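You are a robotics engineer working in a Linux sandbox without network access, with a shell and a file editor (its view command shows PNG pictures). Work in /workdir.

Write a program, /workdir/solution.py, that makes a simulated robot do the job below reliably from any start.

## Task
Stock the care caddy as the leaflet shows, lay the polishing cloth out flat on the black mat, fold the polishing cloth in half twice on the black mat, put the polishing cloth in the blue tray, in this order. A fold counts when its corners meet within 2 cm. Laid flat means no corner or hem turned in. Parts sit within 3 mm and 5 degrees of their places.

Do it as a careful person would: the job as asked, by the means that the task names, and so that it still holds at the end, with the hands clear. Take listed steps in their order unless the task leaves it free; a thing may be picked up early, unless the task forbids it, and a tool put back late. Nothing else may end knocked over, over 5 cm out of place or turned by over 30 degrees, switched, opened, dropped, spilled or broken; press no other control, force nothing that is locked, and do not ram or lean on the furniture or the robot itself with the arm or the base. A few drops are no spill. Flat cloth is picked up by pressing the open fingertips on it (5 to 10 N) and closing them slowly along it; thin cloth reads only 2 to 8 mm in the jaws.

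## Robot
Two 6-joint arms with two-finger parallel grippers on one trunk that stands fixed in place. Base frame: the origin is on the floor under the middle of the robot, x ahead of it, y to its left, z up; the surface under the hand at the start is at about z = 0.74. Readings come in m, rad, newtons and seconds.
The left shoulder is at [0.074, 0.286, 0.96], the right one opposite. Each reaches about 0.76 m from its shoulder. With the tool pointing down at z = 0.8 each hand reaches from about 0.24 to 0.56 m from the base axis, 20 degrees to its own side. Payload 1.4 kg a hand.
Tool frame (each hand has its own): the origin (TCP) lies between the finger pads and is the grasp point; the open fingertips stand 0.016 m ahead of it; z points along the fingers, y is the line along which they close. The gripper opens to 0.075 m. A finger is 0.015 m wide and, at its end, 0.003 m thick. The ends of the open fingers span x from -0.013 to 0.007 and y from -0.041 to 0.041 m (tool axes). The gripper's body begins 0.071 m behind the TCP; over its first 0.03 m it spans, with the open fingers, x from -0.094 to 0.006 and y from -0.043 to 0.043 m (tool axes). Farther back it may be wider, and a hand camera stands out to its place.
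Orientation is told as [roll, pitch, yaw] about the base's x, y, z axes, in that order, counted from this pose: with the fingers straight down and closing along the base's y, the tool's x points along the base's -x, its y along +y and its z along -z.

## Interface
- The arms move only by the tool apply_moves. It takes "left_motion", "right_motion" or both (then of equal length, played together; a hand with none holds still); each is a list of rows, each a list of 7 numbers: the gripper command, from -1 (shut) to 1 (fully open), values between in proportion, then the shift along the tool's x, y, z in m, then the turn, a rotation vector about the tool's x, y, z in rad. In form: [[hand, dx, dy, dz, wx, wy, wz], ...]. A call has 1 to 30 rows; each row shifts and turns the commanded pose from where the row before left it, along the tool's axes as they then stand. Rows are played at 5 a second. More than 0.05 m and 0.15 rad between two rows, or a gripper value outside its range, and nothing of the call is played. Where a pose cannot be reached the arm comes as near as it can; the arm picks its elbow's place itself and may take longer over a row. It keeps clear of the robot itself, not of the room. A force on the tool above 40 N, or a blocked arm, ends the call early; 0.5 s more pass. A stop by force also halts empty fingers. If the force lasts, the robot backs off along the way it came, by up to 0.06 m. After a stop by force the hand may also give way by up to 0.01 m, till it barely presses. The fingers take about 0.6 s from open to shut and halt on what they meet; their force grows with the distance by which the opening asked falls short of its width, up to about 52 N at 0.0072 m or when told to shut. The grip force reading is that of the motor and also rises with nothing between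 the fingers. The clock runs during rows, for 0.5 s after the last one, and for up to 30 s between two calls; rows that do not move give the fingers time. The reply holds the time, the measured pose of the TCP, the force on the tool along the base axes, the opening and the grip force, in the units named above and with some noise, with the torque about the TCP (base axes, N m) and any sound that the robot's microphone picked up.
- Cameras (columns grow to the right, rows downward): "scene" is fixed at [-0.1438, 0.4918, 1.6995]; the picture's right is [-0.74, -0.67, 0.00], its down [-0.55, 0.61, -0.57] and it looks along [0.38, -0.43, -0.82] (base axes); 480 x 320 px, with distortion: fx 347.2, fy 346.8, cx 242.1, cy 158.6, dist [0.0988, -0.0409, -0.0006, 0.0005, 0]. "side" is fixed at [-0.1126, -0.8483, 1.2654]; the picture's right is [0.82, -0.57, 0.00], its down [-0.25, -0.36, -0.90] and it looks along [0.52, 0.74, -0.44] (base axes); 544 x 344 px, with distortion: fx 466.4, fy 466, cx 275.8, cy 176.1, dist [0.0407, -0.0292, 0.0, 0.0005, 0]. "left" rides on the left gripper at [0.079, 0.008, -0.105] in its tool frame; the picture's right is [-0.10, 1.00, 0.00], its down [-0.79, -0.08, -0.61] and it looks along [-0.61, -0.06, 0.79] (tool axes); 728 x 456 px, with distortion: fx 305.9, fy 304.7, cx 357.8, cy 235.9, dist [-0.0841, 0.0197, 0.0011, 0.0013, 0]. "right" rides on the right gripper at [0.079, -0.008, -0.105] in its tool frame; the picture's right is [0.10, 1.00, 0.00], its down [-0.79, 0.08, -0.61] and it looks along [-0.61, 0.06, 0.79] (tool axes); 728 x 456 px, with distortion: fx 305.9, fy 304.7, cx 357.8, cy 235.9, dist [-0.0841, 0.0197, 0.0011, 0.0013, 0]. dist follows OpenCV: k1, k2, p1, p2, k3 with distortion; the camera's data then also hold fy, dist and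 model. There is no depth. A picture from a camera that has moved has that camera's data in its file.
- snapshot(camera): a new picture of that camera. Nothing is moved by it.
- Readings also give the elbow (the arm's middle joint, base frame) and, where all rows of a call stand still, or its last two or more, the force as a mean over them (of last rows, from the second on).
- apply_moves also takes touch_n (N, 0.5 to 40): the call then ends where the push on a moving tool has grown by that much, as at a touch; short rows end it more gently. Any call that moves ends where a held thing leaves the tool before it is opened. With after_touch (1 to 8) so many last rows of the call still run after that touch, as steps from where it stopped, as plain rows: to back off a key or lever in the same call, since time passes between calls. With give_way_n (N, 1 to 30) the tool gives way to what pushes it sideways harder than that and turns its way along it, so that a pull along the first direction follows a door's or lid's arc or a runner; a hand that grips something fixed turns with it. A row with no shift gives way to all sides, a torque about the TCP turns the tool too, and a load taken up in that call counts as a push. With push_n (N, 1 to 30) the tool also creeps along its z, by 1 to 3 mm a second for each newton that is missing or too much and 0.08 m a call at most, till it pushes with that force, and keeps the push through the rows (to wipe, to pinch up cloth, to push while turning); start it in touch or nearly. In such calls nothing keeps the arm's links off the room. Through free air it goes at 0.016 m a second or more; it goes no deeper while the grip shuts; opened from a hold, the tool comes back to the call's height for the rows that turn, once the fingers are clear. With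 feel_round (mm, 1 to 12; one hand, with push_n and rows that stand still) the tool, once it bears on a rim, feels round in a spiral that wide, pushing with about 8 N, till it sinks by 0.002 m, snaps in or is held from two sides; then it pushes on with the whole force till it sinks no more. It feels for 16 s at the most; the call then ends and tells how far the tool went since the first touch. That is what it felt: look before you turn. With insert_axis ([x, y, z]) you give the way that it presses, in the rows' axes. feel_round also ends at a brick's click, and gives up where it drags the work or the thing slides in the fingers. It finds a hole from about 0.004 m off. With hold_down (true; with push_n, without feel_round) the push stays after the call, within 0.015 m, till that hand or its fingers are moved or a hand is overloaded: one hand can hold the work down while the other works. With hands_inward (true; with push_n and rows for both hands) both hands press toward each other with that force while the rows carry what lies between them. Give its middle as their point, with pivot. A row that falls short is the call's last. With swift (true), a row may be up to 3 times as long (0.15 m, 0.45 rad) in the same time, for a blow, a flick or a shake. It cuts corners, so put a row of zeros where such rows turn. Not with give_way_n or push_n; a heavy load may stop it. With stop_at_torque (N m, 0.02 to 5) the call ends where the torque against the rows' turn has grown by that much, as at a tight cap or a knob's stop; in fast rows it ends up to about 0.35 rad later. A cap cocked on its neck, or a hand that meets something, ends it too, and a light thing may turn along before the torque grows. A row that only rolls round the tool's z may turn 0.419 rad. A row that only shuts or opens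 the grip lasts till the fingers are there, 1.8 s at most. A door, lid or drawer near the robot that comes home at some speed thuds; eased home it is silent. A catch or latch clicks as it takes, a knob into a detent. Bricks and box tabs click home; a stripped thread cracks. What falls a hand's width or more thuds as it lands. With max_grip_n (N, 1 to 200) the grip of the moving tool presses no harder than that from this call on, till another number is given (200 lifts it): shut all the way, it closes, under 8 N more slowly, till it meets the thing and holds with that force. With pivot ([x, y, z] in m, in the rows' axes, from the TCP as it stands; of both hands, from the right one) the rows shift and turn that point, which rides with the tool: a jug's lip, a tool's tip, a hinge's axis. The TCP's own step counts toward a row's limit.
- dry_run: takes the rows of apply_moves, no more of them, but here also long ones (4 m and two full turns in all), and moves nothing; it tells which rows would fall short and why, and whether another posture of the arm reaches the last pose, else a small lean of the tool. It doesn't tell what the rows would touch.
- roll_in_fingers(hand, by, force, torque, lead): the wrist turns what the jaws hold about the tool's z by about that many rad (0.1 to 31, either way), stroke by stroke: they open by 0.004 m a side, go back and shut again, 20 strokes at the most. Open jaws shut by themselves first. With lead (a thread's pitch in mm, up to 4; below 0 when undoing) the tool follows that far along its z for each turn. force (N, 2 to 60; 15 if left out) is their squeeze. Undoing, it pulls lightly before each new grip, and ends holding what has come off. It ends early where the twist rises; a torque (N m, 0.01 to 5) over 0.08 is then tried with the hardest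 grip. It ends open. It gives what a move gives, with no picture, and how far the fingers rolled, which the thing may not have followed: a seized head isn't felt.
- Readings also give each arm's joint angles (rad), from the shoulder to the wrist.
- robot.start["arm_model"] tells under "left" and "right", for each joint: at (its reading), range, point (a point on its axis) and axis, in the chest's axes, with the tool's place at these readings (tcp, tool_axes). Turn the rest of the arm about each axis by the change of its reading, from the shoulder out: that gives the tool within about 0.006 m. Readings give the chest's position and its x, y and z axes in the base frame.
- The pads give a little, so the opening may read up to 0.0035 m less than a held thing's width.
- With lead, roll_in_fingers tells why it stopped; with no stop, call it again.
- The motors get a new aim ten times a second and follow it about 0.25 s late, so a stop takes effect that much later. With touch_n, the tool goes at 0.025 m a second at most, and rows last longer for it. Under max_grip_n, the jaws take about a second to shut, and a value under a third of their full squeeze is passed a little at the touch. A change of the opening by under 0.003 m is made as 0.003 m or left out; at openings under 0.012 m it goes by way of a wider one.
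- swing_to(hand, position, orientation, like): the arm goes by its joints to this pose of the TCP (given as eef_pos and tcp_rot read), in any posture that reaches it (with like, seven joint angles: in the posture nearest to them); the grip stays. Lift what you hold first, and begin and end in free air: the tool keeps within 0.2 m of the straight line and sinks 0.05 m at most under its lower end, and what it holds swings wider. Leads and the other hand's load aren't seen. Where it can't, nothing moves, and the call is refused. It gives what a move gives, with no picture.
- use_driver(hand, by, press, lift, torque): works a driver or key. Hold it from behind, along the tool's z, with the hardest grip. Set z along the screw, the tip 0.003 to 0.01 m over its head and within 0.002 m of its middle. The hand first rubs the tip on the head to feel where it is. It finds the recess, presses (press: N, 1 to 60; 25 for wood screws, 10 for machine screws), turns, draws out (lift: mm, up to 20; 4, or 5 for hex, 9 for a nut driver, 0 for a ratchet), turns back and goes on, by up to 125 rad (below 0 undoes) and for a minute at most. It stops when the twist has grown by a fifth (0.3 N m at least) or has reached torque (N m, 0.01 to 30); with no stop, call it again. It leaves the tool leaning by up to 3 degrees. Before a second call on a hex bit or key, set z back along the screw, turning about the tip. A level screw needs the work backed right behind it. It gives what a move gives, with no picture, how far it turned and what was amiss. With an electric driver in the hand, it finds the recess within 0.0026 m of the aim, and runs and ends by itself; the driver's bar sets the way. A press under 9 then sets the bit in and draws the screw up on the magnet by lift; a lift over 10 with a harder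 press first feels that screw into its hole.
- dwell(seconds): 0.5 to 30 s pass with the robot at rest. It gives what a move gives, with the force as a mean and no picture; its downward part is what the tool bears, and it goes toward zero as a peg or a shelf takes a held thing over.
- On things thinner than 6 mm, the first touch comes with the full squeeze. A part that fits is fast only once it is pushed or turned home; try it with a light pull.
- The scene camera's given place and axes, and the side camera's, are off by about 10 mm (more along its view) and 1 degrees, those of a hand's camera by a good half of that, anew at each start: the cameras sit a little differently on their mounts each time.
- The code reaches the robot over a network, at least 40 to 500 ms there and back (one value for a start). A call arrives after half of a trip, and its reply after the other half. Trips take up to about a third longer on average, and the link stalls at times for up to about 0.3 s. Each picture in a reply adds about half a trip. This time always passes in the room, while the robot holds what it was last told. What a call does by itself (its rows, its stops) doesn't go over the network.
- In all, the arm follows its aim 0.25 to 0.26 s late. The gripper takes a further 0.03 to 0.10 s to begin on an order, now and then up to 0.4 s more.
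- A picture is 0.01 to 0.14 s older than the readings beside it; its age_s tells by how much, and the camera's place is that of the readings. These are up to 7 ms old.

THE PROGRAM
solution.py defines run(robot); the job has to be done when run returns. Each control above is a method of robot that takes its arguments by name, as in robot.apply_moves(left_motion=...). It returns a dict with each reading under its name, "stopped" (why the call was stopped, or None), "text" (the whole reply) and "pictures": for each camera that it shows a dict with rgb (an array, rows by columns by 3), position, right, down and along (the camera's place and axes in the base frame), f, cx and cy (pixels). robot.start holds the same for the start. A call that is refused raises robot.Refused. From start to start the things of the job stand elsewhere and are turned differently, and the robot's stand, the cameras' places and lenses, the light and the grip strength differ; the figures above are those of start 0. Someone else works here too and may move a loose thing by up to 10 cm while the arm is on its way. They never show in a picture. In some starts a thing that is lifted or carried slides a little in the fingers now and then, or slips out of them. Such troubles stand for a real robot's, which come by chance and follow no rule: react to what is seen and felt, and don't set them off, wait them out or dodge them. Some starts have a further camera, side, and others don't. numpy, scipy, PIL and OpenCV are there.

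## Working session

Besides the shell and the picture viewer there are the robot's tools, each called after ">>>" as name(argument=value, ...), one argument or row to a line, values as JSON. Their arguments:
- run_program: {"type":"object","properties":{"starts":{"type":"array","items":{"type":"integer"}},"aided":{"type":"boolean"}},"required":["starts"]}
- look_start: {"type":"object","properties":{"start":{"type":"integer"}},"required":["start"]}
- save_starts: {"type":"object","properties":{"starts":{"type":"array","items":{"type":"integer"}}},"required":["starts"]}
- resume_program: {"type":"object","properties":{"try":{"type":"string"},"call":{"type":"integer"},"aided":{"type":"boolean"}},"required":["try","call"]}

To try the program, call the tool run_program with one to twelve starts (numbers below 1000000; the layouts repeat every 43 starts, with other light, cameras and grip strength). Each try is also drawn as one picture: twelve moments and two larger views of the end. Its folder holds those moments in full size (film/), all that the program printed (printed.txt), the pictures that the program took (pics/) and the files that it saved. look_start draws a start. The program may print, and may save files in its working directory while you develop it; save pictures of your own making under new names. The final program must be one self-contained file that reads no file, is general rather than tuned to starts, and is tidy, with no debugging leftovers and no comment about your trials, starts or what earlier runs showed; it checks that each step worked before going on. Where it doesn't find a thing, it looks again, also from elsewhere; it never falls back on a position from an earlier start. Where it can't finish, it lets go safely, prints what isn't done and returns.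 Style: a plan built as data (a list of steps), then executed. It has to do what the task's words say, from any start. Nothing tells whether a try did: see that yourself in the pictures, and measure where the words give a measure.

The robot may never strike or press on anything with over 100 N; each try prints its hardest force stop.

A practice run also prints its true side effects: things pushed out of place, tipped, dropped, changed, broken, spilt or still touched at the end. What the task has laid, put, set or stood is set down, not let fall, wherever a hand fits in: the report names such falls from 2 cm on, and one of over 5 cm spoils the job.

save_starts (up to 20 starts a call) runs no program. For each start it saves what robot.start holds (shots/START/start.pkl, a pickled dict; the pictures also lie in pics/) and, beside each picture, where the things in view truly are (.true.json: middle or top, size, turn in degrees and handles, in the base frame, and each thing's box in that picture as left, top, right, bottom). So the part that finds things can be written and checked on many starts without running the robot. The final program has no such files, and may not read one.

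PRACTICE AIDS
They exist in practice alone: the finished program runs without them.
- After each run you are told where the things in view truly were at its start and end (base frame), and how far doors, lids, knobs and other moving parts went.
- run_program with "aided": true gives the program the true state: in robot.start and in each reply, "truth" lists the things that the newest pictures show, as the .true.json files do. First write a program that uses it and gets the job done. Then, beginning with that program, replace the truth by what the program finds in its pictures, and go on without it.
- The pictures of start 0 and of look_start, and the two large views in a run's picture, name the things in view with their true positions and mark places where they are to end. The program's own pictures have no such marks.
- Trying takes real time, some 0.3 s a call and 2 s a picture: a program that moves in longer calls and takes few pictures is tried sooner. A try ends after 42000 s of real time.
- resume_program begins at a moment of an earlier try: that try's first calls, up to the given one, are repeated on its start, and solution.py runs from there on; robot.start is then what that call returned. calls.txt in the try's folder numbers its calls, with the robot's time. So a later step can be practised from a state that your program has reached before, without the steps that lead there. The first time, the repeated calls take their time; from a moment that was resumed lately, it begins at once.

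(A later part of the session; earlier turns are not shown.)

```bash
cd /workdir; cat src/a_base.py src/b_motion.py
```

```text
import contextlib
import dataclasses
import itertools
import math
import re
from functools import partial
from typing import Callable

import cv2
import numpy as np
from scipy import ndimage, signal
from scipy.spatial.transform import Rotation

SIDES = ("left", "right")
TABLE_Z = 0.740
MAT_Z = 0.744
OPEN_WIDTH = 0.075
FINGERTIPS = np.array([0.002, 0.0, 0.016])
FINGERS_DOWN = np.diag([-1.0, 1.0, -1.0])
UP = np.array([0.0, 0.0, 1.0])


def other_side(side):
    return SIDES[1 - SIDES.index(side)]


def rot(vector):
    vector = np.array(vector, float)
    return Rotation.from_rotvec(vector.reshape(-1, 3)).as_matrix().reshape(vector.shape + (3,))


def rotvec(matrix):
    return Rotation.from_matrix(matrix).as_rotvec()


def unit(v):
    v = np.asarray(v, float)
    return v / max(np.linalg.norm(v), 1e-12)


def wrap(angle, period=2 * math.pi):
    return (angle + period / 2) % period - period / 2


def heading(vector):
    vector = np.asarray(vector, float)
    return np.arctan2(vector[..., 1], vector[..., 0])


def level(angle):
    return np.stack([np.cos(angle), np.sin(angle), np.zeros_like(angle)], -1)


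def at_height(point, z):
    return np.array([point[0], point[1], z], float)


def apart(a, b):
    """Level distance between two points."""
    return math.hypot(a[0] - b[0], a[1] - b[1])


def frame(axes, origin):
    pose = np.zeros(np.broadcast_shapes(np.shape(axes)[:-2], np.shape(origin)[:-1]) + (4, 4))
    pose[..., :3, :3], pose[..., :3, 3], pose[..., 3, 3] = axes, origin, 1.0
    return pose


def standing(point):
    return frame(np.eye(3), point)


def inverse(pose):
    return frame(pose[:3, :3].T, -pose[:3, :3].T @ pose[:3, 3])


def apply(pose, points):
    """Points given in a pose's own axes, in the axes that the pose (or each of several) is given in."""
    points = np.asarray(points, float)
    origin = pose[..., :3, 3] if points.ndim == 1 or pose.ndim == 2 else pose[..., None, :3, 3]
    return points @ np.swapaxes(pose[..., :3, :3], -1, -2) + origin


def nudge(six):
    return frame(rot(six[3:]), six[:3])


def shifted(pose, by):
    return frame(pose[..., :3, :3], pose[..., :3, 3] + by)


def raised(pose, by):
    return shifted(pose, by * UP)


def tool_axes(yaw, lean=0.0):
    """Fingers down, turned by yaw, their tips leaning ahead by lean."""
    return rot(np.multiply.outer(yaw, UP)) @ rot(np.multiply.outer(lean, [0, -1, 0])) @ FINGERS_DOWN


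def tips_of(pose):
    return apply(pose, FINGERTIPS)


def with_tips_at(point, axes):
    return frame(axes, point - axes @ FINGERTIPS)


def blend(a, b, share):
    turn = rot(np.multiply.outer(share, rotvec(a[:3, :3].T @ b[:3, :3])))
    return frame(a[:3, :3] @ turn, a[:3, 3] + np.multiply.outer(share, b[:3, 3] - a[:3, 3]))


class Kinematics:
    """One arm's joints (yaw, three pitches, yaw, roll), from the robot's own description of it."""

    JOINTS = [0, 1, 3, 4, 5, 6]

    def __init__(self, start, side):
        model = start["arm_model"][side]
        chest = np.array(start["chest position"], float)
        self.range = np.array(model["range"])[self.JOINTS]
        self.range[2, 0] = 0.5
        self.points = np.array(model["point"])[self.JOINTS] + chest
        self.axes = np.array([unit(a) for a in np.array(model["axis"])[self.JOINTS]])
        self.tool = frame(Rotation.from_matrix(np.array(model["tool_axes"]).T).as_matrix(), model["tcp"] + chest)
        self.first = self.tool
        self.tool, self.points, self.axes = self.chain(-np.array(model["at"])[self.JOINTS])
        self.base = self.points[0]
        self.wrist = apply(inverse(self.tool), [self.points[3, 0], self.base[1], self.points[4, 2]])

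    def chain(self, q):
        """Tool pose, and each joint's point and axis, at joint angles q."""
        turns = rot(self.axes * np.asarray(q)[..., None])
        turn, shift, points, axes = np.broadcast_to(np.eye(3), turns[..., 0, :, :].shape), 0.0, [], []
        for i in range(6):
            points.append(turn @ self.points[i] + shift)
            axes.append(turn @ self.axes[i])
            turn = turn @ turns[..., i, :, :]
            shift = points[i] - turn @ self.points[i]
        return frame(turn, shift) @ self.tool, np.stack(points, -2), np.stack(axes, -2)

    def forward(self, q):
        return self.chain(q)[0]

    def solve(self, pose, least_elbow=-math.inf):
        """Joint angles that give this pose (or each of several), whatever their ranges."""
        shoulder, elbow, pitch, turn = (self.points[1:5] - self.base)[:, [0, 2]]
        wrist = apply(pose, self.wrist) - self.base
        yaw, sign = heading(wrist), self.axes[4, 0]
        rest = rot(np.multiply.outer(-yaw, UP)) @ pose[..., :3, :3] @ self.tool[:3, :3].T
        tilt = np.arctan2(sign * rest[..., 0, 1], sign * rest[..., 2, 1])
        roll = np.arctan2(sign * rest[..., 1, 0], -sign * rest[..., 1, 2])
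        upper, fore, link = elbow[1] - shoulder[1], np.linalg.norm(pitch - elbow), turn[1] - pitch[1]
        out = np.hypot(wrist[..., 0], wrist[..., 1]) - shoulder[0] - link * np.sin(tilt)
        up = wrist[..., 2] - shoulder[1] - link * np.cos(tilt)
        fold = np.arccos(np.clip((out ** 2 + up ** 2 - upper ** 2 - fore ** 2) / (2 * upper * fore), -1, 1))
        fold = np.maximum(fold, least_elbow + math.atan2(*(pitch - elbow)))
        first = np.arctan2(out, up) - np.arctan2(fore * np.sin(fold), upper + fore * np.cos(fold))
        second = fold - math.atan2(*(pitch - elbow))
        return np.stack([yaw * self.axes[0, 2], first, second, wrap(tilt - first - second),
                         np.arccos(np.clip(rest[..., 1, 1], -1, 1)), roll], -1)

    def allows(self, q, margin=0.0):
        return np.all((q > self.range[:, 0] + margin) & (q < self.range[:, 1] - margin), axis=-1)

    def nearest(self, pose):
        """The pose itself, or the one at which the joints come to their ends."""
        low, high = self.range.T + [[0.012], [-0.012]]
        return pose if self.allows(self.solve(pose), 0.012) else self.forward(np.clip(self.solve(pose, low[2]), low, high))


class Trouble(Exception):
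    """A step that cannot be finished."""


class Hindered(Trouble):
    """A move that the arms could not make."""


class Hand:
    """What one hand was last told, and what it last read."""

    FRICTION = np.array([0.0035, 0.010, 0.011, 0.007, 0.005, 0.006])

    def __init__(self, start, side):
        self.side = side
        self.sign = 1.0 if side == "left" else -1.0
        self.arm = Kinematics(start, side)
        self.read(start)
        self.goal = self.arm.first.copy()
        self.aim = self.arm.first.copy()
        self.lead = np.zeros(6)
        self.grip = 1.0

    def read(self, reply):
        name = self.side
        self.q = np.array(reply[name + "_joint angles"], float)[Kinematics.JOINTS]
        axes = Rotation.from_euler("xyz", reply[name + "_tcp_rot"]).as_matrix() @ FINGERS_DOWN
        self.pose = frame(axes, reply[name + "_eef_pos"])
        self.width = reply[name + "_gripper_width"]
        self.force = np.array(reply.get(name + "_mean force", reply[name + "_ft_force"]), float)

    def allow_for(self, error):
        """Takes it that the hand stands this far off its goal, so that the next move makes up for it."""
        self.goal, self.aim = shifted(self.goal, error), shifted(self.aim, error)

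    def commands(self, path):
        """For each (pose, grip): the pose to command, led by as much as the joints trail, and that lead."""
        q, lead, result = self.arm.solve(self.goal), self.lead, []
        for pose, _ in path:
            new = self.arm.solve(pose)
            lead = np.clip(lead + 12 * (new - q), -self.FRICTION, self.FRICTION)
            q = new
            result.append((self.arm.forward(q + lead) @ inverse(self.arm.forward(q)) @ pose, lead))
        return result


def grip_for(width):
    return float(np.clip(2 * width / OPEN_WIDTH - 1, -1, 1))


def gap(a, b):
    """Distance and angle between two poses."""
    return np.linalg.norm(a[:3, 3] - b[:3, 3]), np.linalg.norm(rotvec(a[:3, :3].T @ b[:3, :3]))


class Rig:
    """Turns poses in the robot's readings into rows, and keeps track of the commanded poses."""

    def __init__(self, robot):
        self.robot = robot
        self.hands = {side: Hand(robot.start, side) for side in SIDES}
        self.reply = robot.start
        self.rows_played = self.legs_left = 0

    def take(self, reply):
        self.reply = reply
        for hand in self.hands.values():
            hand.read(reply)
        return reply

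    def play(self, paths, **options):
        """Plays lists of (pose, grip), one row each. Returns why it stopped early, or None."""
        count = max(len(path) for path in paths.values())
        for first in range(0, count, 30):
            motions, parts = {}, {}
            for side, path in paths.items():
                hand = self.hands[side]
                part = [(hand.arm.nearest(pose), grip) for pose, grip in (path + path[-1:] * count)[first:min(first + 30, count)]]
                parts[side] = [(*row, *command) for row, command in zip(part, hand.commands(part))]
                rows, last = [], hand.aim
                for _, grip, aim, _ in parts[side]:
                    step = inverse(last) @ aim
                    six = np.r_[step[:3, 3], rotvec(step[:3, :3])]
                    six /= max(1.0, np.linalg.norm(six[:3]) / 0.049, np.linalg.norm(six[3:]) / 0.148)
                    rows.append([float(v) for v in (grip, *six)])
                    last = last @ nudge(six)
                parts[side][-1] = (*parts[side][-1][:2], last, parts[side][-1][3])
                motions[side + "_motion"] = rows
            reply = self.take(self.robot.apply_moves(**motions, **options))
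            why = reply["stopped"] or " ".join(reply[key] for key in reply if "out of reach" in key)
            row = re.search(r"row (\d+)", why)
            played = int(row[1]) - 1 if row else min(29, count - first - 1)
            astray = [self.follow(self.hands[side], part[min(played, len(part) - 1)], options) for side, part in parts.items()]
            if why or any(astray):
                self.rows_played = first + played
                return why or "a hand fell short of its path"
        return None

    def follow(self, hand, row, options):
        """Works out where a call that ended in this row left the commanded pose; true if the hand is far off it."""
        hand.goal, hand.grip, hand.aim, hand.lead = row
        distance, angle = gap(hand.goal, hand.pose)
        astray = angle > 0.1 or (distance > 0.03 and "push_n" not in options)
        if astray or self.reply["stopped"] or any(key.startswith(hand.side) and "out of reach" in key for key in self.reply):
            hand.goal, hand.aim, hand.lead = hand.pose.copy(), hand.pose.copy(), np.zeros(6)
        elif "push_n" in options:
            along = hand.goal[:3, 2]
            off = along * (along @ (hand.pose[:3, 3] - hand.goal[:3, 3]))
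            hand.goal, hand.aim = shifted(hand.goal, off), shifted(hand.aim, off + 0.002 * along)
        return astray

    def route(self, goals, grips=None, speed=0.2, by_joints=False):
        """Rows that take the hands together through their lists of poses, and the leg that each row is on."""
        paths, legs = {side: [] for side in goals}, []
        last = {side: self.hands[side].goal for side in goals}
        for leg in range(max(len(goal) for goal in goals.values())):
            ends = {side: goal[min(leg, len(goal) - 1)] for side, goal in goals.items()}
            curves = {side: self.curve(self.hands[side], last[side], end, by_joints) for side, end in ends.items()}
            rows = 1
            for curve in curves.values():
                poses = [curve(s) for s in np.linspace(0, 1, 7)]
                distance, angle = 6 * np.max([gap(a, b) for a, b in zip(poses, poses[1:])], axis=0)
                rows = max(rows, math.ceil(distance / min(0.035, speed / 5) - 1e-6), math.ceil(angle / 0.11))
            for side, curve in curves.items():
                grip = (grips or {}).get(side, self.hands[side].grip)
                paths[side] += [(curve((i + 1) / rows), grip) for i in range(rows)]
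            legs += [leg] * rows
            last = ends
        return paths, legs

    @staticmethod
    def curve(hand, a, b, by_joints):
        """The way from pose a to b: straight where the arm can do that, else by its joints."""
        qa, qb = hand.arm.solve(a), hand.arm.solve(b)
        if by_joints or not hand.arm.allows(hand.arm.solve(blend(a, b, 0.5))):
            return lambda s: hand.arm.forward(qa + s * (qb - qa))
        return lambda s: blend(a, b, s)

    def go(self, goals, grips=None, speed=0.2, rest=0, by_joints=False, persist=False, **options):
        """Moves through the poses; with persist, on to the end even if something slips from a hand."""
        goals = {side: goal if isinstance(goal, list) else [goal] for side, goal in goals.items()}
        paths, legs = self.route(goals, grips, speed, by_joints)
        stopped = self.play({side: path + path[-1:] * rest for side, path in paths.items()}, **options)
        leg = legs[min(self.rows_played, len(legs) - 1)]
        self.legs_left = legs[-1] - leg if stopped else 0
        if persist and stopped and "left the tool" in stopped:
            return self.go({side: goal[min(leg, len(goal) - 1):] for side, goal in goals.items()},
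                           grips, speed, rest, by_joints, persist, **options)
        if not stopped and not options:
            for side in goals:
                hand = self.hands[side]
                if hand.pose[2, 3] > MAT_Z + 0.1:
                    turn = rot(0.2 * rotvec(hand.pose[:3, :3] @ hand.goal[:3, :3].T))
                    hand.aim = frame(turn @ hand.aim[:3, :3], hand.aim[:3, 3] + 0.3 * (hand.pose[:3, 3] - hand.goal[:3, 3]))
        return stopped

    def trim(self, sides, within=0.0015, tries=3):
        """Works the hands onto their goals against the joints' friction."""
        for _ in range(tries):
            paths = {}
            for side in sides:
                hand = self.hands[side]
                error = hand.pose[:3, 3] - hand.goal[:3, 3]
                if np.linalg.norm(error) > within and hand.force[2] < 5:
                    paths[side] = [(hand.goal, hand.grip)]
                    hand.allow_for(error)
            if not paths or self.play(paths):
                return

    def foresee(self, paths):
        """Whether the robot finds every (pose, grip) of these lists in reach, once it has got to the first."""
        motions, count = {}, max(len(path) for path in paths.values())
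        for side, path in paths.items():
            path = (path + path[-1:] * count)[:count]
            steps = [inverse(a) @ b for a, (b, _) in zip([self.hands[side].aim] + [pose for pose, _ in path], path)]
            motions[side + "_motion"] = [[float(v) for v in (grip, *step[:3, 3], *rotvec(step[:3, :3]))]
                                         for step, (_, grip) in zip(steps, path)]
        try:
            text = self.robot.dry_run(**motions)["text"]
        except self.robot.Refused:
            return False
        return all(rows.strip() == "1" for rows in re.findall(r"fall short: row ([\d, ]+)", text))

    def picture(self, camera):
        return self.robot.snapshot(camera=camera)["pictures"][camera]
```

```bash
cd /workdir; cat src/f_cell.py src/g_cloth_sight.py
```

```text
class Cell:
    """The robot in true coordinates: moves, pictures and the lie of the table."""

    def __init__(self, robot):
        self.rig = Rig(robot)
        self.hands = self.rig.hands
        self.calibration = Calibration(self.rig)
        self.arms = self.calibration.arms
        self.room = Room()
        self.mat = self.tray = self.caddy = None

    def pose(self, side):
        return self.arms[side].now()

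    def tips(self, side):
        return tips_of(self.pose(side))

    def radial(self, side, point):
        return heading(np.asarray(point[:2]) - self.hands[side].arm.base[:2])

    def balls(self, side, poses, width):
        arm = self.hands[side].arm
        return arm_balls(arm, arm.solve(poses), width)

    def bulk(self, side, q, width):
        """The arm's balls both where it truly is and where the robot takes it to be, at one posture or several."""
        model = self.arms[side]
        q = np.atleast_2d(q)
        return arm_balls(model.arm, np.stack([q, q - model.bend(model.loads(q.mean(axis=0)), model.errors)]), width)

    def bulk_at(self, side, poses, width):
        return self.bulk(side, self.hands[side].arm.solve(np.array(poses)), width)

    def room_at(self, side, poses, width, skip=()):
        """How much room the arm has at a pose, or at each of several; -1 where it cannot get there."""
        arm = self.hands[side].arm
        q = arm.solve(poses)
        return np.where(self.arms[side].allows(q), self.room.clearance(arm_balls(arm, q, width), skip), -1.0)

    def leaning(self, side, point, axes, least=0.0, width=0.0):
        """The pose with the fingertips at this point that leans out from these axes no more than it must."""
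        leans = least + np.radians(np.arange(0, 86, 5))
        poses = with_tips_at(point, rot(np.outer(leans, level(self.radial(side, point) - math.pi / 2))) @ axes)
        fitting = np.flatnonzero(self.room_at(side, poses, width) > 0.004)
        return poses[fitting[0]] if len(fitting) else None

    def above(self, side, pose, height):
        """A pose drawn back from this one by that height, leaning out if the arm's reach asks for it."""
        back = -height * unit(pose[:3, 2] - UP)
        found = self.leaning(side, tips_of(pose) + back, pose[:3, :3])
        return self.hands[side].arm.nearest(shifted(pose, back)) if found is None else found

    def stance(self, side, point, yaw=None, least=0.0):
        yaw = self.radial(side, point) if yaw is None else yaw
        pose = self.leaning(side, np.array(point, float), tool_axes(yaw), least)
        if pose is None:
            raise Hindered(f"the {side} hand cannot reach {np.round(point, 2)}")
        return pose

    def home(self, side):
        middle = 0.0 if self.mat is None else self.mat.place[1]
        return self.stance(side, [0.27, middle + self.hands[side].sign * 0.42, 0.98])

    def move(self, goals, grips=None, **options):
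        """Moves the hands to true poses, or through lists of them. Returns why it stopped early, or None."""
        readings = {side: [self.arms[side].reading_for(pose) for pose in (goal if isinstance(goal, list) else [goal])]
                    for side, goal in goals.items()}
        return self.rig.go(readings, grips, **options)

    def can(self, ways, width):
        """Whether the robot itself would let the hands through these poses; a hand with none goes home."""
        paths = {}
        for side in SIDES:
            way = ways.get(side, [self.home(side)])
            point = tips_of(way[0])
            way = [self.stance(side, [max(point[0], 0.28), point[1], max(point[2], 0.88)])] + way
            paths[side] = [(self.arms[side].reading_for(pose), grip_for(width)) for pose in way]
        return self.rig.foresee(paths)

    def shift(self, shifts, grips=None, **options):
        return self.rig.go({side: shifted(self.hands[side].goal, by) for side, by in shifts.items()}, grips, **options)

    def bend(self, side, changes, **options):
        """Turns joints by each of these changes in turn, leaving the others where friction holds them."""
        hand = self.hands[side]
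        return self.rig.go({side: list(hand.arm.forward(hand.arm.solve(hand.goal) + np.array(changes)))}, **options)

    def ground(self, point):
        return MAT_Z if np.all(np.abs(apply(inverse(level_frame(self.mat.place)), point)[:2]) < MAT_HALF) else TABLE_Z

    def set_grips(self, grips, rows=1):
        paths = {}
        for side, grip in grips.items():
            hand = self.hands[side]
            paths[side] = [(hand.goal, g) for g in np.linspace(hand.grip, grip, rows + 1)[1:]]
        return self.rig.play(paths)

    def sweep(self, side, poses):
        """The arm's postures all along its way, by its joints, through these poses."""
        q = self.hands[side].arm.solve(np.array(poses))
        return np.vstack([np.linspace(a, b, 12) for a, b in zip(q, q[1:])])

    def way(self, side, start, goal, width):
        """The shortest of a few ways between two poses that keeps clear of the room."""
        ways = [[goal]]
        for height in (0.86, 0.92, 0.98):
            up, over = [self.leaning(side, at_height(tips_of(pose), max(height, tips_of(pose)[2])), pose[:3, :3], width=width)
                        for pose in (start, goal)]
            ways += [[pose for pose in via if pose is not None] + [goal] for via in ([up], [over], [up, over])]
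        ways.append(ways[-1][:1] + [self.home(side)] + ways[-1][1:])
        rooms = []
        for way in ways:
            room = self.room.clearance(arm_balls(self.hands[side].arm, self.sweep(side, [start] + way), width))
            if room.min() > min(0.02, room[0], room[-1]) - 0.002:
                return way
            rooms.append(room.min())
        return ways[int(np.argmax(rooms))]

    def schedule(self, goals, widths):
        """Stages, each a way for one hand or both, that take the hands to their goals clear of each other."""
        orders = [[goals]] + [[{side: goals[side]} for side in order] for order in (list(goals), list(goals)[::-1])]
        for side in SIDES:
            orders.append([{side: self.home(side)}] + [{s: goals[s]} for s in (other_side(side), side) if s in goals])
        tried = []
        for order in orders:
            now, stages, room = {side: self.pose(side) for side in SIDES}, [], []
            for stage in order:
                ways = {side: self.way(side, now[side], goal, widths[side]) for side, goal in stage.items()}
                legs = max(len(way) for way in ways.values())
                ends = {**now, **stage}
                sweeps = [self.sweep(side, ([now[side]] + ways.get(side, []) + [ends[side]] * legs)[:legs + 1]) for side in SIDES]
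                room += list(between(*[self.bulk(side, q, widths[side]) for side, q in zip(SIDES, sweeps)]).min(axis=0))
                now = ends
                stages.append(ways)
            if min(room) > min(0.015, room[0], room[-1]) - 0.002:
                return stages
            tried.append((min(room), stages))
        return max(tried, key=lambda t: t[0])[1]

    def travel(self, goals, widths=None, speed=0.25, rest=0):
        """Takes the hands through free air to these poses, with their fingers at these widths."""
        grips = {side: grip_for(width) for side, width in (widths or {}).items()}
        for _ in range(3):
            spans = {side: max(hand.width, (widths or {}).get(side, 0.0)) for side, hand in self.hands.items()}
            for stage in self.schedule(goals, spans):
                if self.move(stage, grips, speed=speed, rest=rest, by_joints=True, persist=True):
                    self.shift({side: [0, hand.sign * 0.03, 0.02] for side, hand in self.hands.items()})
                    break
            if all(np.dot(gap(self.pose(side), goal), (1, 0.2)) < 0.03 for side, goal in goals.items()):
                return
        raise Hindered("a hand could not get to where it was sent")

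    def withdraw(self):
        self.travel({side: self.home(side) for side in SIDES}, dict.fromkeys(SIDES, OPEN_WIDTH))

    def is_withdrawn(self):
        return all(gap(self.pose(side), self.home(side))[0] < 0.04 for side in SIDES)

    def look(self, side):
        view = self.arms[side].adopt(View(self.rig.picture(side)))
        other = other_side(side)
        view.hide_balls(*self.balls(other, self.pose(other), self.hands[other].width))
        view.hide_ledge(TRUNK_X + 0.006, TRUNK_Z)
        return view

    def look_at(self, side, point, back, height, yaw=0.0):
        """A picture taken with the open hand this far short of a point, at this height over the table."""
        point = at_height(point, TABLE_Z + height) - back * level(yaw)
        with contextlib.suppress(Hindered):
            self.travel({side: self.stance(side, [max(point[0], 0.25), *point[1:]], yaw)}, {side: OPEN_WIDTH}, rest=1)
        return self.look(side)

    def learn(self, views, landmarks, reaches=(12, 6, 3)):
        """Fits the arms' errors anew, with what these pictures show of the landmarks."""
        for view in views:
            for landmark in landmarks:
                seen = sight(view, landmark, landmark.place, reaches, [0.01] * 3 + [0.02] * 3)
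                if seen and seen[2] > 0.5:
                    self.calibration.note(view, landmark, *seen[:2], landmark.place)
        self.calibration.refit()
        for view in views:
            self.arms[view.side].settle(view)

    def find(self, kind, side, views, hidden=False):
        """The tray or the caddy, on this hand's side of the mat; looks from other places if these pictures do not show it."""
        centre = self.mat.place[:2] + [0.0, self.hands[side].sign * 0.34]
        stances = [(0.03, 0.28, 0.0), (0.1, 0.3, 0.5), (0.1, 0.3, -0.5), (-0.08, 0.24, 0.0)]
        while True:
            score, found = max([(0.0, None)] + [locate(view, kind, centre, 0.19, 30, hidden) for view in views], key=lambda f: f[0])
            if score > 0.3:
                self.room.things[kind.name] = (Rim if kind is Tray else Block)(*found.box())
                return found
            if not stances:
                raise Trouble(f"the {kind.name} was not found")
            views, hidden = [self.look_at(side, centre, *stances.pop(0))], False

    def find_mat(self):
        views = [self.arms[side].adopt(View(self.rig.robot.start["pictures"][side])) for side in SIDES]
        for side in SIDES + (None,):
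            score, place = max((match_rectangle(view, Mat, (0.42, 0.0), 0.25) for view in views), key=lambda m: m[0])
            if score > 0.9:
                self.mat = Mat(place)
                return views
            if side is None:
                raise Trouble("the black mat was not found")
            sign = self.hands[side].sign
            views.append(self.look_at(side, [0.4, sign * 0.12], 0.08, 0.3, -sign * 0.5))

    def survey(self):
        """Finds the mat, learns both arms' errors from views of it, and finds what stands round it."""
        views = self.find_mat()
        middle = self.mat.place
        for back, out, z, lean, turn in [(0.10, 0.20, 0.95, 0, -45), (0.12, 0.13, 1.06, 15, -10),
                                         (0.16, 0.14, 0.93, 0, 30), (-0.02, 0.20, 0.95, 0, -55)]:
            goals = {}
            for side, hand in self.hands.items():
                point = [max(middle[0] - back, 0.27), middle[1] + hand.sign * out, z - 0.016]
                yaw = self.radial(side, point) + hand.sign * math.radians(turn)
                goals[side] = self.stance(side, point, yaw, math.radians(lean))
            self.travel(goals, rest=1)
            views += [self.look(side) for side in SIDES]
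        for view in views:
            score, place = match_rectangle(view, Mat, middle, 0.06)
            seen = score > 0.9 and sight(view, self.mat, place, (25, 14, 8, 4, 3), [0.02] * 3 + [0.05] * 3)
            if seen and seen[2] > 0.5:
                self.calibration.note(view, self.mat, *seen[:2], place)
        self.learn(views, [])
        self.calibration.sightings.clear()
        self.learn(views, [self.mat])
        score, foot = match_leaflet(views, self.mat)
        if score < 0.4:
            score, foot = match_leaflet(views + [self.look_at("right", middle, 0.08, 0.3, 0.0)], self.mat)
        if score >= 0.4:
            sheet = frame(rot(foot[2] * UP) @ rot([0, 0.32, 0]), at_height(foot, TABLE_Z))
            self.room.things["leaflet"] = Block(sheet @ frame(np.eye(3), [0.045, 0, 0.14]), (0.05, LEAFLET_WIDTH / 2 + 0.02, 0.15))
        for side, hand in self.hands.items():
            beside = frame(np.eye(3), [0.5, self.mat.place[1] + hand.sign * 0.79, 0.72])
            self.room.things[side + " bench"] = Block(beside, (0.4, 0.2, 0.1))
        self.tray = self.find(Tray, "left", views)
        self.caddy = self.find(Caddy, "right", views)


class Tip:
    """A pointed place on the cloth's outline, the way into the cloth from it, and the chance that it is a corner."""

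    def __init__(self, point, inward, index, chance=1.0):
        self.point, self.inward, self.index, self.chance = point, inward, index, chance


class Footprint:
    """The cloth as seen from above, put together from pictures."""

    def __init__(self, views, centre, half, z, things=(), step=0.001, walls=()):
        self.grid, self.step = level_grid([*centre[:2], 0], (half, half), step, z), step
        lowest = np.full(self.grid.shape[:2], np.inf, np.float32)
        for view in views:
            pixels = view.project(self.grid)
            hidden = np.any([view.hidden] + [view.covered_by(thing.corners(), 4) for thing in things], axis=0)
            seen = sample((~hidden).astype(np.float32), pixels) > 0.99
            lowest = np.where(seen, np.minimum(lowest, sample(view.cached(clothiness), pixels)), lowest)
        for wall in walls:
            lowest[wall.distance(self.grid) < 0] = 0
        self.known = np.isfinite(lowest)
        mask = cv2.morphologyEx((self.known & (lowest > 1)).astype(np.uint8), cv2.MORPH_OPEN, None)
        count, labels, stats, _ = cv2.connectedComponentsWithStats(mask)
        self.area, self.middle, self.outline, self.free = 0.0, np.array(centre), np.zeros((0, 3)), np.zeros(0, bool)
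        if count > 1:
            self.mask = ndimage.binary_fill_holes(labels == 1 + np.argmax(stats[1:, cv2.CC_STAT_AREA]))
            self.area = self.mask.sum() * step ** 2
            self.middle = self.grid[self.mask].mean(axis=0)
            self.trace()

    def trace(self):
        """The outline, anticlockwise at even steps, and which of its points are truly the cloth's edge."""
        contour = max(cv2.findContours(self.mask.astype(np.uint8), cv2.RETR_EXTERNAL, cv2.CHAIN_APPROX_NONE)[0], key=len)[:, 0]
        free = ndimage.binary_erosion(self.known, iterations=3)[contour[:, 1], contour[:, 0]]
        points = ndimage.gaussian_filter1d(self.grid[contour[:, 1], contour[:, 0]], 1.0, axis=0, mode="wrap")
        if np.cross(points - self.middle, np.roll(points, -1, axis=0) - self.middle)[:, 2].sum() < 0:
            points, free = points[::-1], free[::-1]
        run = np.r_[0, np.cumsum(np.linalg.norm(np.diff(points, axis=0, append=points[:1]), axis=1))]
        at = np.arange(0, run[-1], self.step)
        self.outline = np.column_stack([np.interp(at, run, np.r_[column, column[0]]) for column in points.T])
        self.free = np.interp(at, run, np.r_[free, free[0]]) > 0.99

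    def at(self, index):
        return self.outline[index % len(self.outline)]

    def straight_run(self, index, way, tolerance=0.004):
        """For how many steps the outline runs straight on from a point."""
        best = 0
        for length in range(20, min(320, len(self.outline) // 2), 5):
            piece = self.at(index + way * np.arange(3, length))
            if np.ptp(piece @ np.cross(UP, unit(piece[-1] - piece[0]))) > tolerance + 0.02 * length * self.step:
                break
            best = length
        return best

    def tips(self, span=22, widest=2.3):
        if len(self.outline) < 6 * span:
            return []
        back, ahead = (np.roll(self.outline, k, axis=0) - self.outline for k in (span, -span))
        angles = np.arctan2(np.cross(ahead, back)[:, 2], np.sum(ahead * back, axis=1)) % (2 * math.pi)
        sharpest = angles == ndimage.minimum_filter1d(angles, 2 * span + 1, mode="wrap")
        clear = ndimage.minimum_filter1d(self.free, span + 1, mode="wrap")
        found = []
        for i in np.flatnonzero(sharpest & clear & (angles < widest)):
            inward = unit(unit(back[i]) + unit(ahead[i]))
            index = i - 8 + np.argmin(self.at(i + np.arange(-8, 9)) @ inward)
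            around = self.mask[np.linalg.norm(self.grid - self.at(index), axis=2) < 0.05].mean()
            odds = math.exp(3.8 - 15.5 * around - 2.6 * max(angles[i] - 1.7, 0) + 34 * self.area)
            found.append(Tip(self.at(index), inward, index, odds / (1 + odds)))
        return found

    def hem_chance(self, first, second):
        """The chance that two tips are the ends of one hem."""
        length, count = apart(first.point, second.point), len(self.outline)
        run = abs(wrap(first.index - second.index, count)) * self.step
        beside = (self.outline - first.point) @ np.cross(UP, unit(second.point - first.point))
        odds = 4 * first.chance * second.chance * math.exp(
            -18 * min(beside.max(), -beside.min()) - 40 * max(run - 0.3, 0) - 10 * max(0.26 - length, 0) - 89 * max(length - 0.285, 0))
        return odds / (1 + odds)

    def corner(self, near, inward):
        """Where the two hems that run toward a place would meet, or None if they are not both in view."""
        offsets, meeting = self.outline[self.free] - near, np.array(near)
        hems = [rot(turn * UP) @ inward for turn in (math.pi / 4, -math.pi / 4)]
        for along, across in (hems, hems[::-1]):
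            on_hem = (np.abs(offsets @ along - 0.065) < 0.03) & (np.abs(offsets @ across) < 0.03)
            if on_hem.sum() < 12:
                return None
            meeting += np.median(offsets[on_hem] @ across) * across
        return meeting

    def bluntness(self, near, inward, depth=0.01):
        """How much seems cut off the square corner near a place."""
        offsets = self.grid[self.mask] - near
        within = offsets[np.linalg.norm(offsets, axis=1) < 0.06] @ inward
        return np.sum(within < within.min() + depth) * self.step ** 2 / (2 * depth) - depth / 2 if len(within) else 0.06

    def outermost(self, near, outward, within=0.045):
        """The point of the cloth's edge near a place that lies farthest in a direction, or None if it is not in view."""
        close = np.flatnonzero(np.linalg.norm((self.outline - near)[:, :2], axis=1) < within)
        index = close[np.argmax(self.outline[close] @ outward)] if len(close) else None
        return self.outline[index] if index is not None and self.free[index] and apart(self.outline[index], near) < within - 0.003 else None


class Quad:
    """The four straight sides that best fit a footprint; its corners go anticlockwise from the near right one."""

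    def __init__(self, footprint):
        outline = footprint.outline
        box = cv2.boxPoints(cv2.minAreaRect((outline[:, :2] * 1000).astype(np.float32))) / 1000
        box = np.column_stack([box, outline[:4, 2]])
        box = box[np.argsort(heading(box - box.mean(axis=0)))]
        lines, self.dent = [], 0.0
        for start, end, last in zip(box, np.roll(box, -1, axis=0), np.roll(box, 1, axis=0)):
            along, across = [(outline - start) @ way / (way @ way) for way in (end - start, last - start)]
            on_side = (np.abs(along - 0.5) < 0.36) & (across < 0.5)
            slope, offset = np.polyfit(along[on_side], across[on_side], 1) if on_side.sum() > 10 else (0, 0)
            lines.append(np.cross(*[at_height(start + s * (end - start) + (offset + slope * s) * (last - start), 1) for s in (0, 1)]))
            self.dent = max(self.dent, np.max((across - offset - slope * along)[on_side], initial=0) * apart(start, last))
        meetings = np.cross(lines, np.roll(lines, 1, axis=0))
        self.corners = np.array([at_height(point / point[2], box[0, 2]) for point in meetings])
        self.middle = self.corners.mean(axis=0)
        edges = np.roll(self.corners, -1, axis=0) - self.corners
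        self.sides = np.linalg.norm(edges, axis=1)
        self.inwards = np.array([unit(unit(after) - unit(before)) for after, before in zip(edges, np.roll(edges, 1, axis=0))])
        self.missing = np.array([np.min((outline - corner) @ inward) for corner, inward in zip(self.corners, self.inwards)])
        self.blunt = np.array([footprint.bluntness(corner, inward) for corner, inward in zip(self.corners, self.inwards)])
        self.yaw = heading(edges[0] - edges[2] + np.cross(edges[1] - edges[3], UP))
        self.size = np.array([self.sides[::2].mean(), self.sides[1::2].mean()])
        self.box = np.array([apart(*box[:2]), apart(*box[1:3])])
        self.fill = footprint.area / self.box.prod()


def clothiness(rgb):
    """Over 1 where the picture shows the yellow cloth."""
    yellow = yellowness(rgb)
    logs = log_colours(rgb)
    tint = np.median(np.append(yellow[(np.abs(yellow) < 0.25) & (np.abs(greenness(rgb)) < 0.1)], 0.0))
    glare = np.clip((np.exp(logs[..., :2].min(axis=2)) - 215) / 30, 0, 1)
    needed = 0.30 - 0.24 * glare
    return (np.minimum((yellow - tint) / needed, 3) * (logs[..., 0] > logs[..., 1] - 0.1)).astype(np.float32)
```

```bash
cd /workdir; cat src/h_cloth_hands.py src/m_plan.py
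```

```text
class Grasp:
    """A place to pinch the cloth, the way into the cloth from there, and the tip that it was measured from."""

    def __init__(self, point, inward, tip=None):
        self.point, self.inward, self.tip = np.array(point, float), inward, tip


class Track:
    """One hand's way with the cloth: its poses from the pinch on, and how far it turns on the way."""

    def __init__(self, side, grasp, cost, poses, turn=0.0):
        self.side, self.grasp, self.cost, self.poses, self.turn = side, grasp, cost, poses, turn
        self.bulk = None

    def inward(self):
        return rot(self.turn * UP) @ self.grasp.inward


class ClothHands:
    """Finding the cloth, and pinching, sliding and releasing it."""

    WIDTH, FORCE, DEPTH = 0.045, 7.0, 0.026
    ROUNDS, LEVEL = 2, 1.0

    def __init__(self, cell):
        self.cell, self.hands = cell, cell.hands
        self.seen = self.quad = None

    @property
    def middle(self):
        return at_height(self.cell.mat.place, MAT_Z)

    def on_ground(self, point):
        return at_height(point, self.cell.ground(point))

    def footprint(self, views, centre, half, step=0.001):
        things, walls = [[thing for name, thing in self.cell.room.things.items() if name in names] for names in ([*HOLES, "caddy"], ["leaflet"])]
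        return Footprint(views, centre, half, self.cell.ground(centre) + 0.003, things, step, walls)

    def close_up(self, side, centre, half=0.1):
        return self.footprint([self.cell.look(side)], centre, half)

    @staticmethod
    def tip_in(cloth, near, outward, within=0.045):
        tip = cloth.outermost(near, outward, within)
        if tip is None:
            raise Hindered("the cloth is not where it was seen")
        return tip

    def view_of_mat(self, side):
        """A picture, set right by the mat's edges where it shows them."""
        view, mat = self.cell.look(side), self.cell.mat
        cloth = ndimage.binary_dilation(view.cached(clothiness) > 0.7, iterations=6)
        seen = sight(view, mat, mat.place, (10, 5, 3), [0.008] * 3 + [0.015] * 3, cloth)
        if seen and seen[2] > 0.6:
            view.pose = view.tool @ nudge(seen[0]) @ view.mount
        return view

    def look_round(self, centre, views):
        """The cloth near this point, from as many more pictures as it takes to see all its edge."""
        side = "left" if centre[1] > self.middle[1] else "right"
        for back, yaw in [(0.16, -0.35), (0.13, 0.45), (0.05, -1.1), (0.05, 1.1)]:
            views = views + [self.cell.look_at(side, centre, back, 0.22, yaw)]
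            cloth = self.footprint(views, centre, 0.26)
            if len(views) > 1 and cloth.free.all():
                break
        return cloth

    def find(self):
        """Looks for the cloth on the mat, and round the mat if it is not there."""
        cell, (x, y, _) = self.cell, self.middle
        with contextlib.suppress(Hindered):
            cell.travel({side: cell.stance(side, [max(x - 0.06, 0.27), y + hand.sign * 0.21, 1.06], -hand.sign * 0.9)
                         for side, hand in self.hands.items()}, dict.fromkeys(SIDES, OPEN_WIDTH), rest=1)
        views = [self.view_of_mat(side) for side in SIDES]
        rough = self.footprint(views, self.middle, 0.56, 0.004)
        places = [rough.middle] * bool(rough.area > 0.006) + list(self.middle + [[0.12, 0.36, 0], [-0.1, 0.36, 0], [0, -0.3, 0], [-0.15, 0, 0]])
        for place in places:
            on_mat = cell.ground(place) == MAT_Z
            self.seen = self.footprint(views, place, 0.28)
            if not (on_mat and self.seen.area > 0.006 and self.seen.free.all()):
                self.seen = self.look_round(place, views * on_mat)
            if self.seen.area > 0.006:
                self.quad = Quad(self.seen)
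                return
        raise Trouble("the polishing cloth was not found")

    def on_mat(self):
        return bool(np.all(np.abs(apply(inverse(level_frame(self.cell.mat.place)), self.seen.outline)[:, :2]) < MAT_HALF))

    def holds(self, side):
        return self.hands[side].grip < -0.9 and 0.0005 < self.hands[side].width < 0.03

    def on_table(self, side, points, yaws, width):
        """For each yaw, the least lean (nan if there is none) at which both fingertips can stand on this point, or on each of several."""
        leans, fitting = np.radians([0, 8, 16, -8, 24, 32, -16, 40]), True
        for point in np.atleast_2d(points):
            poses = with_tips_at(point, tool_axes(np.asarray(yaws, float)[:, None], leans))
            beyond = shifted(poses, 0.025 * UP + 0.012 * level(self.cell.radial(side, point)))
            fitting &= (self.cell.room_at(side, poses, width + 0.005) > 0.002) & (self.cell.room_at(side, beyond, width) > 0.002)
        return np.where(fitting.any(axis=1), leans[fitting.argmax(axis=1)], np.nan)

    def options(self, side, points, ridge, width=WIDTH):
        """Ways to set the fingers on these points, as (cost, yaw, lean); best with the ridge between them along that heading."""
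        radial = self.cell.radial(side, np.atleast_2d(points)[0])
        yaws = radial + wrap(ridge - radial + np.radians(np.arange(0, 360, 15)))
        return sorted((0.5 * abs(wrap(yaw - ridge, math.pi)) + 0.8 * abs(lean) + 0.1 * abs(yaw - radial), yaw, lean)
                      for yaw, lean in zip(yaws, self.on_table(side, points, yaws, width)) if np.isfinite(lean))

    def along(self, side, stations, yaw, lean, turn):
        """Poses through stations (point, share of the turn done); the last stands on the table. None if out of reach."""
        poses = []
        for point, share in stations[:-1]:
            poses.append(self.cell.leaning(side, point, tool_axes(yaw + share * turn, lean * max(0.0, 1 - 2 * share))))
            if poses[-1] is None:
                return None
        end = stations[-1][0]
        last = self.on_table(side, end, [yaw + turn], 0.03)[0]
        if np.isfinite(last):
            return poses + [with_tips_at(end, tool_axes(yaw + turn, last))]
        last = self.cell.leaning(side, end + 0.008 * UP, tool_axes(yaw + turn), width=0.03)
        return None if last is None else poses + [last]

    def track(self, side, grasp, option, stations, turn=0.0):
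        cost, yaw, lean = option
        poses = self.along(side, stations, yaw, lean, turn) if stations else []
        if poses is None:
            return None
        poses = [with_tips_at(grasp.point, tool_axes(yaw, lean))] + poses
        return Track(side, grasp, cost + 0.8 * math.acos(min(1.0, -poses[-1][2, 2])) + 3 * abs(poses[-1][2, 1]), poses, turn)

    def teams(self, tracks, count=3):
        """The cheapest few choices (cost, a track for each hand that has any) in which the arms keep clear of each other."""
        waiting = {side: [Track(side, None, 0.0, [self.cell.home(side)])] for side in SIDES if side not in tracks}
        pairs = itertools.product(*[filter(None, {**tracks, **waiting}[side]) for side in SIDES])
        found = []
        for pair in sorted(pairs, key=lambda pair: pair[0].cost + pair[1].cost):
            for track in pair:
                track.bulk = track.bulk or self.cell.bulk_at(track.side, track.poses, self.WIDTH)
            if between(pair[0].bulk, pair[1].bulk).min() > 0.012:
                found.append((pair[0].cost + pair[1].cost, [track for track in pair if track.grasp]))
                if len(found) == count:
                    break
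        return found

    def pick(self, teams, width=WIDTH):
        """The cheapest of these teams that the robot itself lets through."""
        for _, team in sorted(teams, key=lambda team: team[0])[:8]:
            closer = {track.side: [0, -0.015 * self.hands[track.side].sign * (len(team) - 1), 0] for track in team}
            if self.cell.can({track.side: [shifted(track.poses[0], closer[track.side])] + track.poses for track in team}, width):
                return team
        raise Hindered("the hands cannot get at the cloth there")

    def hover(self, poses, width, height=0.065):
        """Brings the fingers over these poses at that width; a hand with none goes home."""
        cell = self.cell
        goals = {side: cell.above(side, poses[side], height) if side in poses else cell.home(side) for side in SIDES}
        cell.travel(goals, dict.fromkeys(poses, width), rest=1)

    def approach(self, poses):
        """Brings the fingertips exactly over these poses, close above the cloth."""
        self.cell.move({side: [raised(pose, 0.018), raised(pose, 0.009)] for side, pose in poses.items()}, speed=0.12, rest=1)
        self.cell.rig.trim(list(poses))

    def press(self, poses, force):
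        """Sets the fingertips down at these poses, and leans on both alike with about this force."""
        self.approach(poses)
        self.cell.move(poses, speed=0.12, rest=2)
        for _ in range(self.ROUNDS):
            goals = {}
            for side, pose in poses.items():
                hand, now = self.hands[side], self.cell.pose(side)
                over = hand.force[2] - force
                turn = rot(self.LEVEL * (rotvec(pose[:3, :3] @ now[:3, :3].T) @ now[:3, 0]) * now[:3, 0])
                goals[side] = with_tips_at(tips_of(hand.goal) + np.clip(over / (1200 if over > 0 else 450), -0.012, 0.012) * UP, turn @ hand.goal[:3, :3])
            self.cell.rig.go(goals, rest=1)

    def touch(self, poses, force):
        """Lets the shut fingertips creep down at these poses till they bear on the cloth."""
        self.approach(poses)
        self.cell.move({side: raised(pose, 0.002) for side, pose in poses.items()}, speed=0.12)
        self.cell.rig.play({side: [(self.hands[side].goal, -1.0)] * 4 for side in poses}, push_n=force)

    def pinch(self, poses, width=WIDTH, force=FORCE, lift=0.04):
        """Presses the open fingertips on the cloth, closes them and lifts a little. Returns the hands that hold it."""
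        cell, hands = self.cell, {side: self.hands[side] for side in poses}
        self.press(poses, force)
        grips = [grip_for(w) for w in np.linspace(width, 0.006, round(width / 0.009))] + [-1.0]
        for _ in range(2):
            if not cell.rig.play({side: [(hand.goal, grip) for grip in grips if grip <= max(hand.grip, -1.0)] for side, hand in hands.items()}):
                break
        cell.move({side: cell.above(side, pose, lift) for side, pose in poses.items()}, dict.fromkeys(poses, -1.0), speed=0.12, persist=True)
        return [side for side in poses if self.holds(side)]

    def carry(self, ways, speed=0.13):
        """Takes the hands through these poses, and on past any that they cannot quite reach."""
        while self.cell.move(ways, speed=speed, persist=True) and self.cell.rig.legs_left:
            ways = {side: way[-self.cell.rig.legs_left:] for side, way in ways.items()}

    def lower(self, sides):
        """Brings those of these hands that hold the cloth in the air over the mat, and down."""
        cell, ways = self.cell, {}
        for side in sides:
            point = cell.tips(side)
            if self.holds(side) and point[2] > MAT_Z + 0.03:
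                spot = np.clip(point, np.maximum(self.middle - 0.16, [0.3, -1, 0]), self.middle + 0.16)
                ways[side] = [cell.stance(side, at_height(spot, z), heading(cell.pose(side)[:3, 1]) - math.pi / 2) for z in (point[2], MAT_Z + 0.008)]
        if ways:
            self.carry(ways)

    def lift_off(self, sides):
        self.cell.move({side: self.cell.above(side, self.cell.pose(side), 0.06) for side in sides}, persist=True)

    def let_go(self, inwards, width=WIDTH, wipe=0.0):
        """Opens the fingers on the table, the inner one staying where it is; wipes outward by so much, and lifts them."""
        cell, paths = self.cell, {}
        self.lower(inwards)
        for side, inward in inwards.items():
            closing = cell.pose(side)[:3, 1] * [1, 1, 0]
            away = -width / 2 * (closing @ inward) * closing
            paths[side] = [(shifted(self.hands[side].goal, share * away), grip_for(share * width)) for share in (0.25, 0.5, 0.75, 1, 1)]
        if cell.rig.play(paths):
            cell.set_grips(dict.fromkeys(inwards, grip_for(width)), 3)
        if wipe:
            cell.shift({side: 0.006 * UP - wipe * inward for side, inward in inwards.items()}, speed=0.06)
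        self.lift_off(inwards)

    def put_down(self):
        """Lowers whatever the hands hold to the mat, and opens them."""
        holding = [side for side in SIDES if self.holds(side)]
        if holding:
            self.let_go(dict.fromkeys(holding, np.zeros(3)))

    def strokes(self, side, start, end, yaw=None):
        """Tracks on which the shut fingertips slide along the table from start to end, best at this yaw."""
        return [Track(side, Grasp(start, unit(start - end)), cost, [with_tips_at(point, tool_axes(yaw, lean)) for point in (start, end)])
                for cost, yaw, lean in self.options(side, [start, end], self.cell.radial(side, start) if yaw is None else yaw, 0.01)[:9]]

    def slide(self, team, force=4.0):
        """Presses the shut fingertips on the cloth and draws it along their tracks."""
        self.hover({track.side: track.poses[0] for track in team}, 0.0, 0.035)
        self.touch({track.side: track.poses[0] for track in team}, force)
        self.cell.shift({track.side: (track.poses[1] - track.poses[0])[:3, 3] for track in team}, speed=0.06, push_n=force)
        self.lift_off([track.side for track in team])

    def drag(self, sides, start, by):
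        """One of these hands draws the cloth along from a point."""
        start = at_height(start, MAT_Z)
        self.slide(self.pick([team for side in sides for team in self.teams({side: self.strokes(side, start, start + by)})], 0.0))


def always():
    return True


@dataclasses.dataclass
class Step:
    """A step of the job. Each try does the first of its actions whose condition holds, and then looks."""

    name: str
    actions: list
    done: Callable
    tries: int
    look: Callable = always
    put_down: Callable = always
    fall_back: "Step" = None


def make_plan(cell):
    stocking, cloth = Stocking(cell), Folding(cell)
    flat = Step("lay the polishing cloth out flat on the black mat", [(always, cloth.spread)],
                cloth.is_flat, 32, cloth.find, cloth.put_down)
    return [
        Step("find the black mat, the care caddy and the blue tray", [(always, cell.survey)], lambda: cell.caddy is not None, 2),
        *[Step(f"stand the {part.name} in its hole in the care caddy", [(always, partial(stocking.stock, part))],
               partial(stocking.has_stocked, part), 9, put_down=stocking.put_down) for part in PARTS],
        Step("find the polishing cloth", [(always, cloth.find)], lambda: cloth.quad is not None, 2),
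        flat,
        Step("fold the polishing cloth in half", [(cloth.is_flat, cloth.fold_once)],
             cloth.is_halved, 2, cloth.find, cloth.put_down, flat),
        Step("fold the polishing cloth in half again", [(cloth.is_halved, cloth.fold_again), (cloth.is_bundle, cloth.square_up)],
             cloth.is_quartered, 4, cloth.find, cloth.put_down, flat),
        Step("put the polishing cloth in the blue tray", [(cloth.is_over_tray, cloth.centre_in_tray), (cloth.is_bundle, cloth.put_away)],
             cloth.is_in_tray, 4, cloth.find_in_tray, cloth.put_down, flat),
        Step("draw the hands clear", [(always, cell.withdraw)], cell.is_withdrawn, 2),
    ]


def carry_out(step, mishaps):
    """Tries a step till it is seen to be done; true if it is."""
    for _ in range(step.tries):
        action = next((action for applies, action in step.actions if applies()), None)
        if step.done() or action is None:
            break
        begin(step)
        try:
            action()
        except mishaps as mishap:
            print(f"{step.name}: {mishap}"); say('MISHAP', mishap, short_trace() if not isinstance(mishap, Trouble) else '')
            step.put_down()
        tag('over'); step.look(); after(step)
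    return step.done()


def run(robot):
    cell = Cell(robot)
    plan, mishaps = make_plan(cell), (Trouble, robot.Refused, ValueError, IndexError)
    index, fresh_starts = first_step(plan), 4
    try:
        while index < len(plan):
            step = plan[index]
            if carry_out(step, mishaps):
                index += 1
            elif step.fall_back and fresh_starts:
                index, fresh_starts = plan.index(step.fall_back), fresh_starts - 1; say('FALL BACK')
            else:
                raise Trouble("a step could not be finished")
    except mishaps as mishap:
        print(f"Stopped, since {mishap}. Not done: " + "; ".join(step.name for step in plan[index:-1])); say('STOPPED', mishap, short_trace())
        with contextlib.suppress(*mishaps):
            plan[index].put_down()
            cell.withdraw()
```

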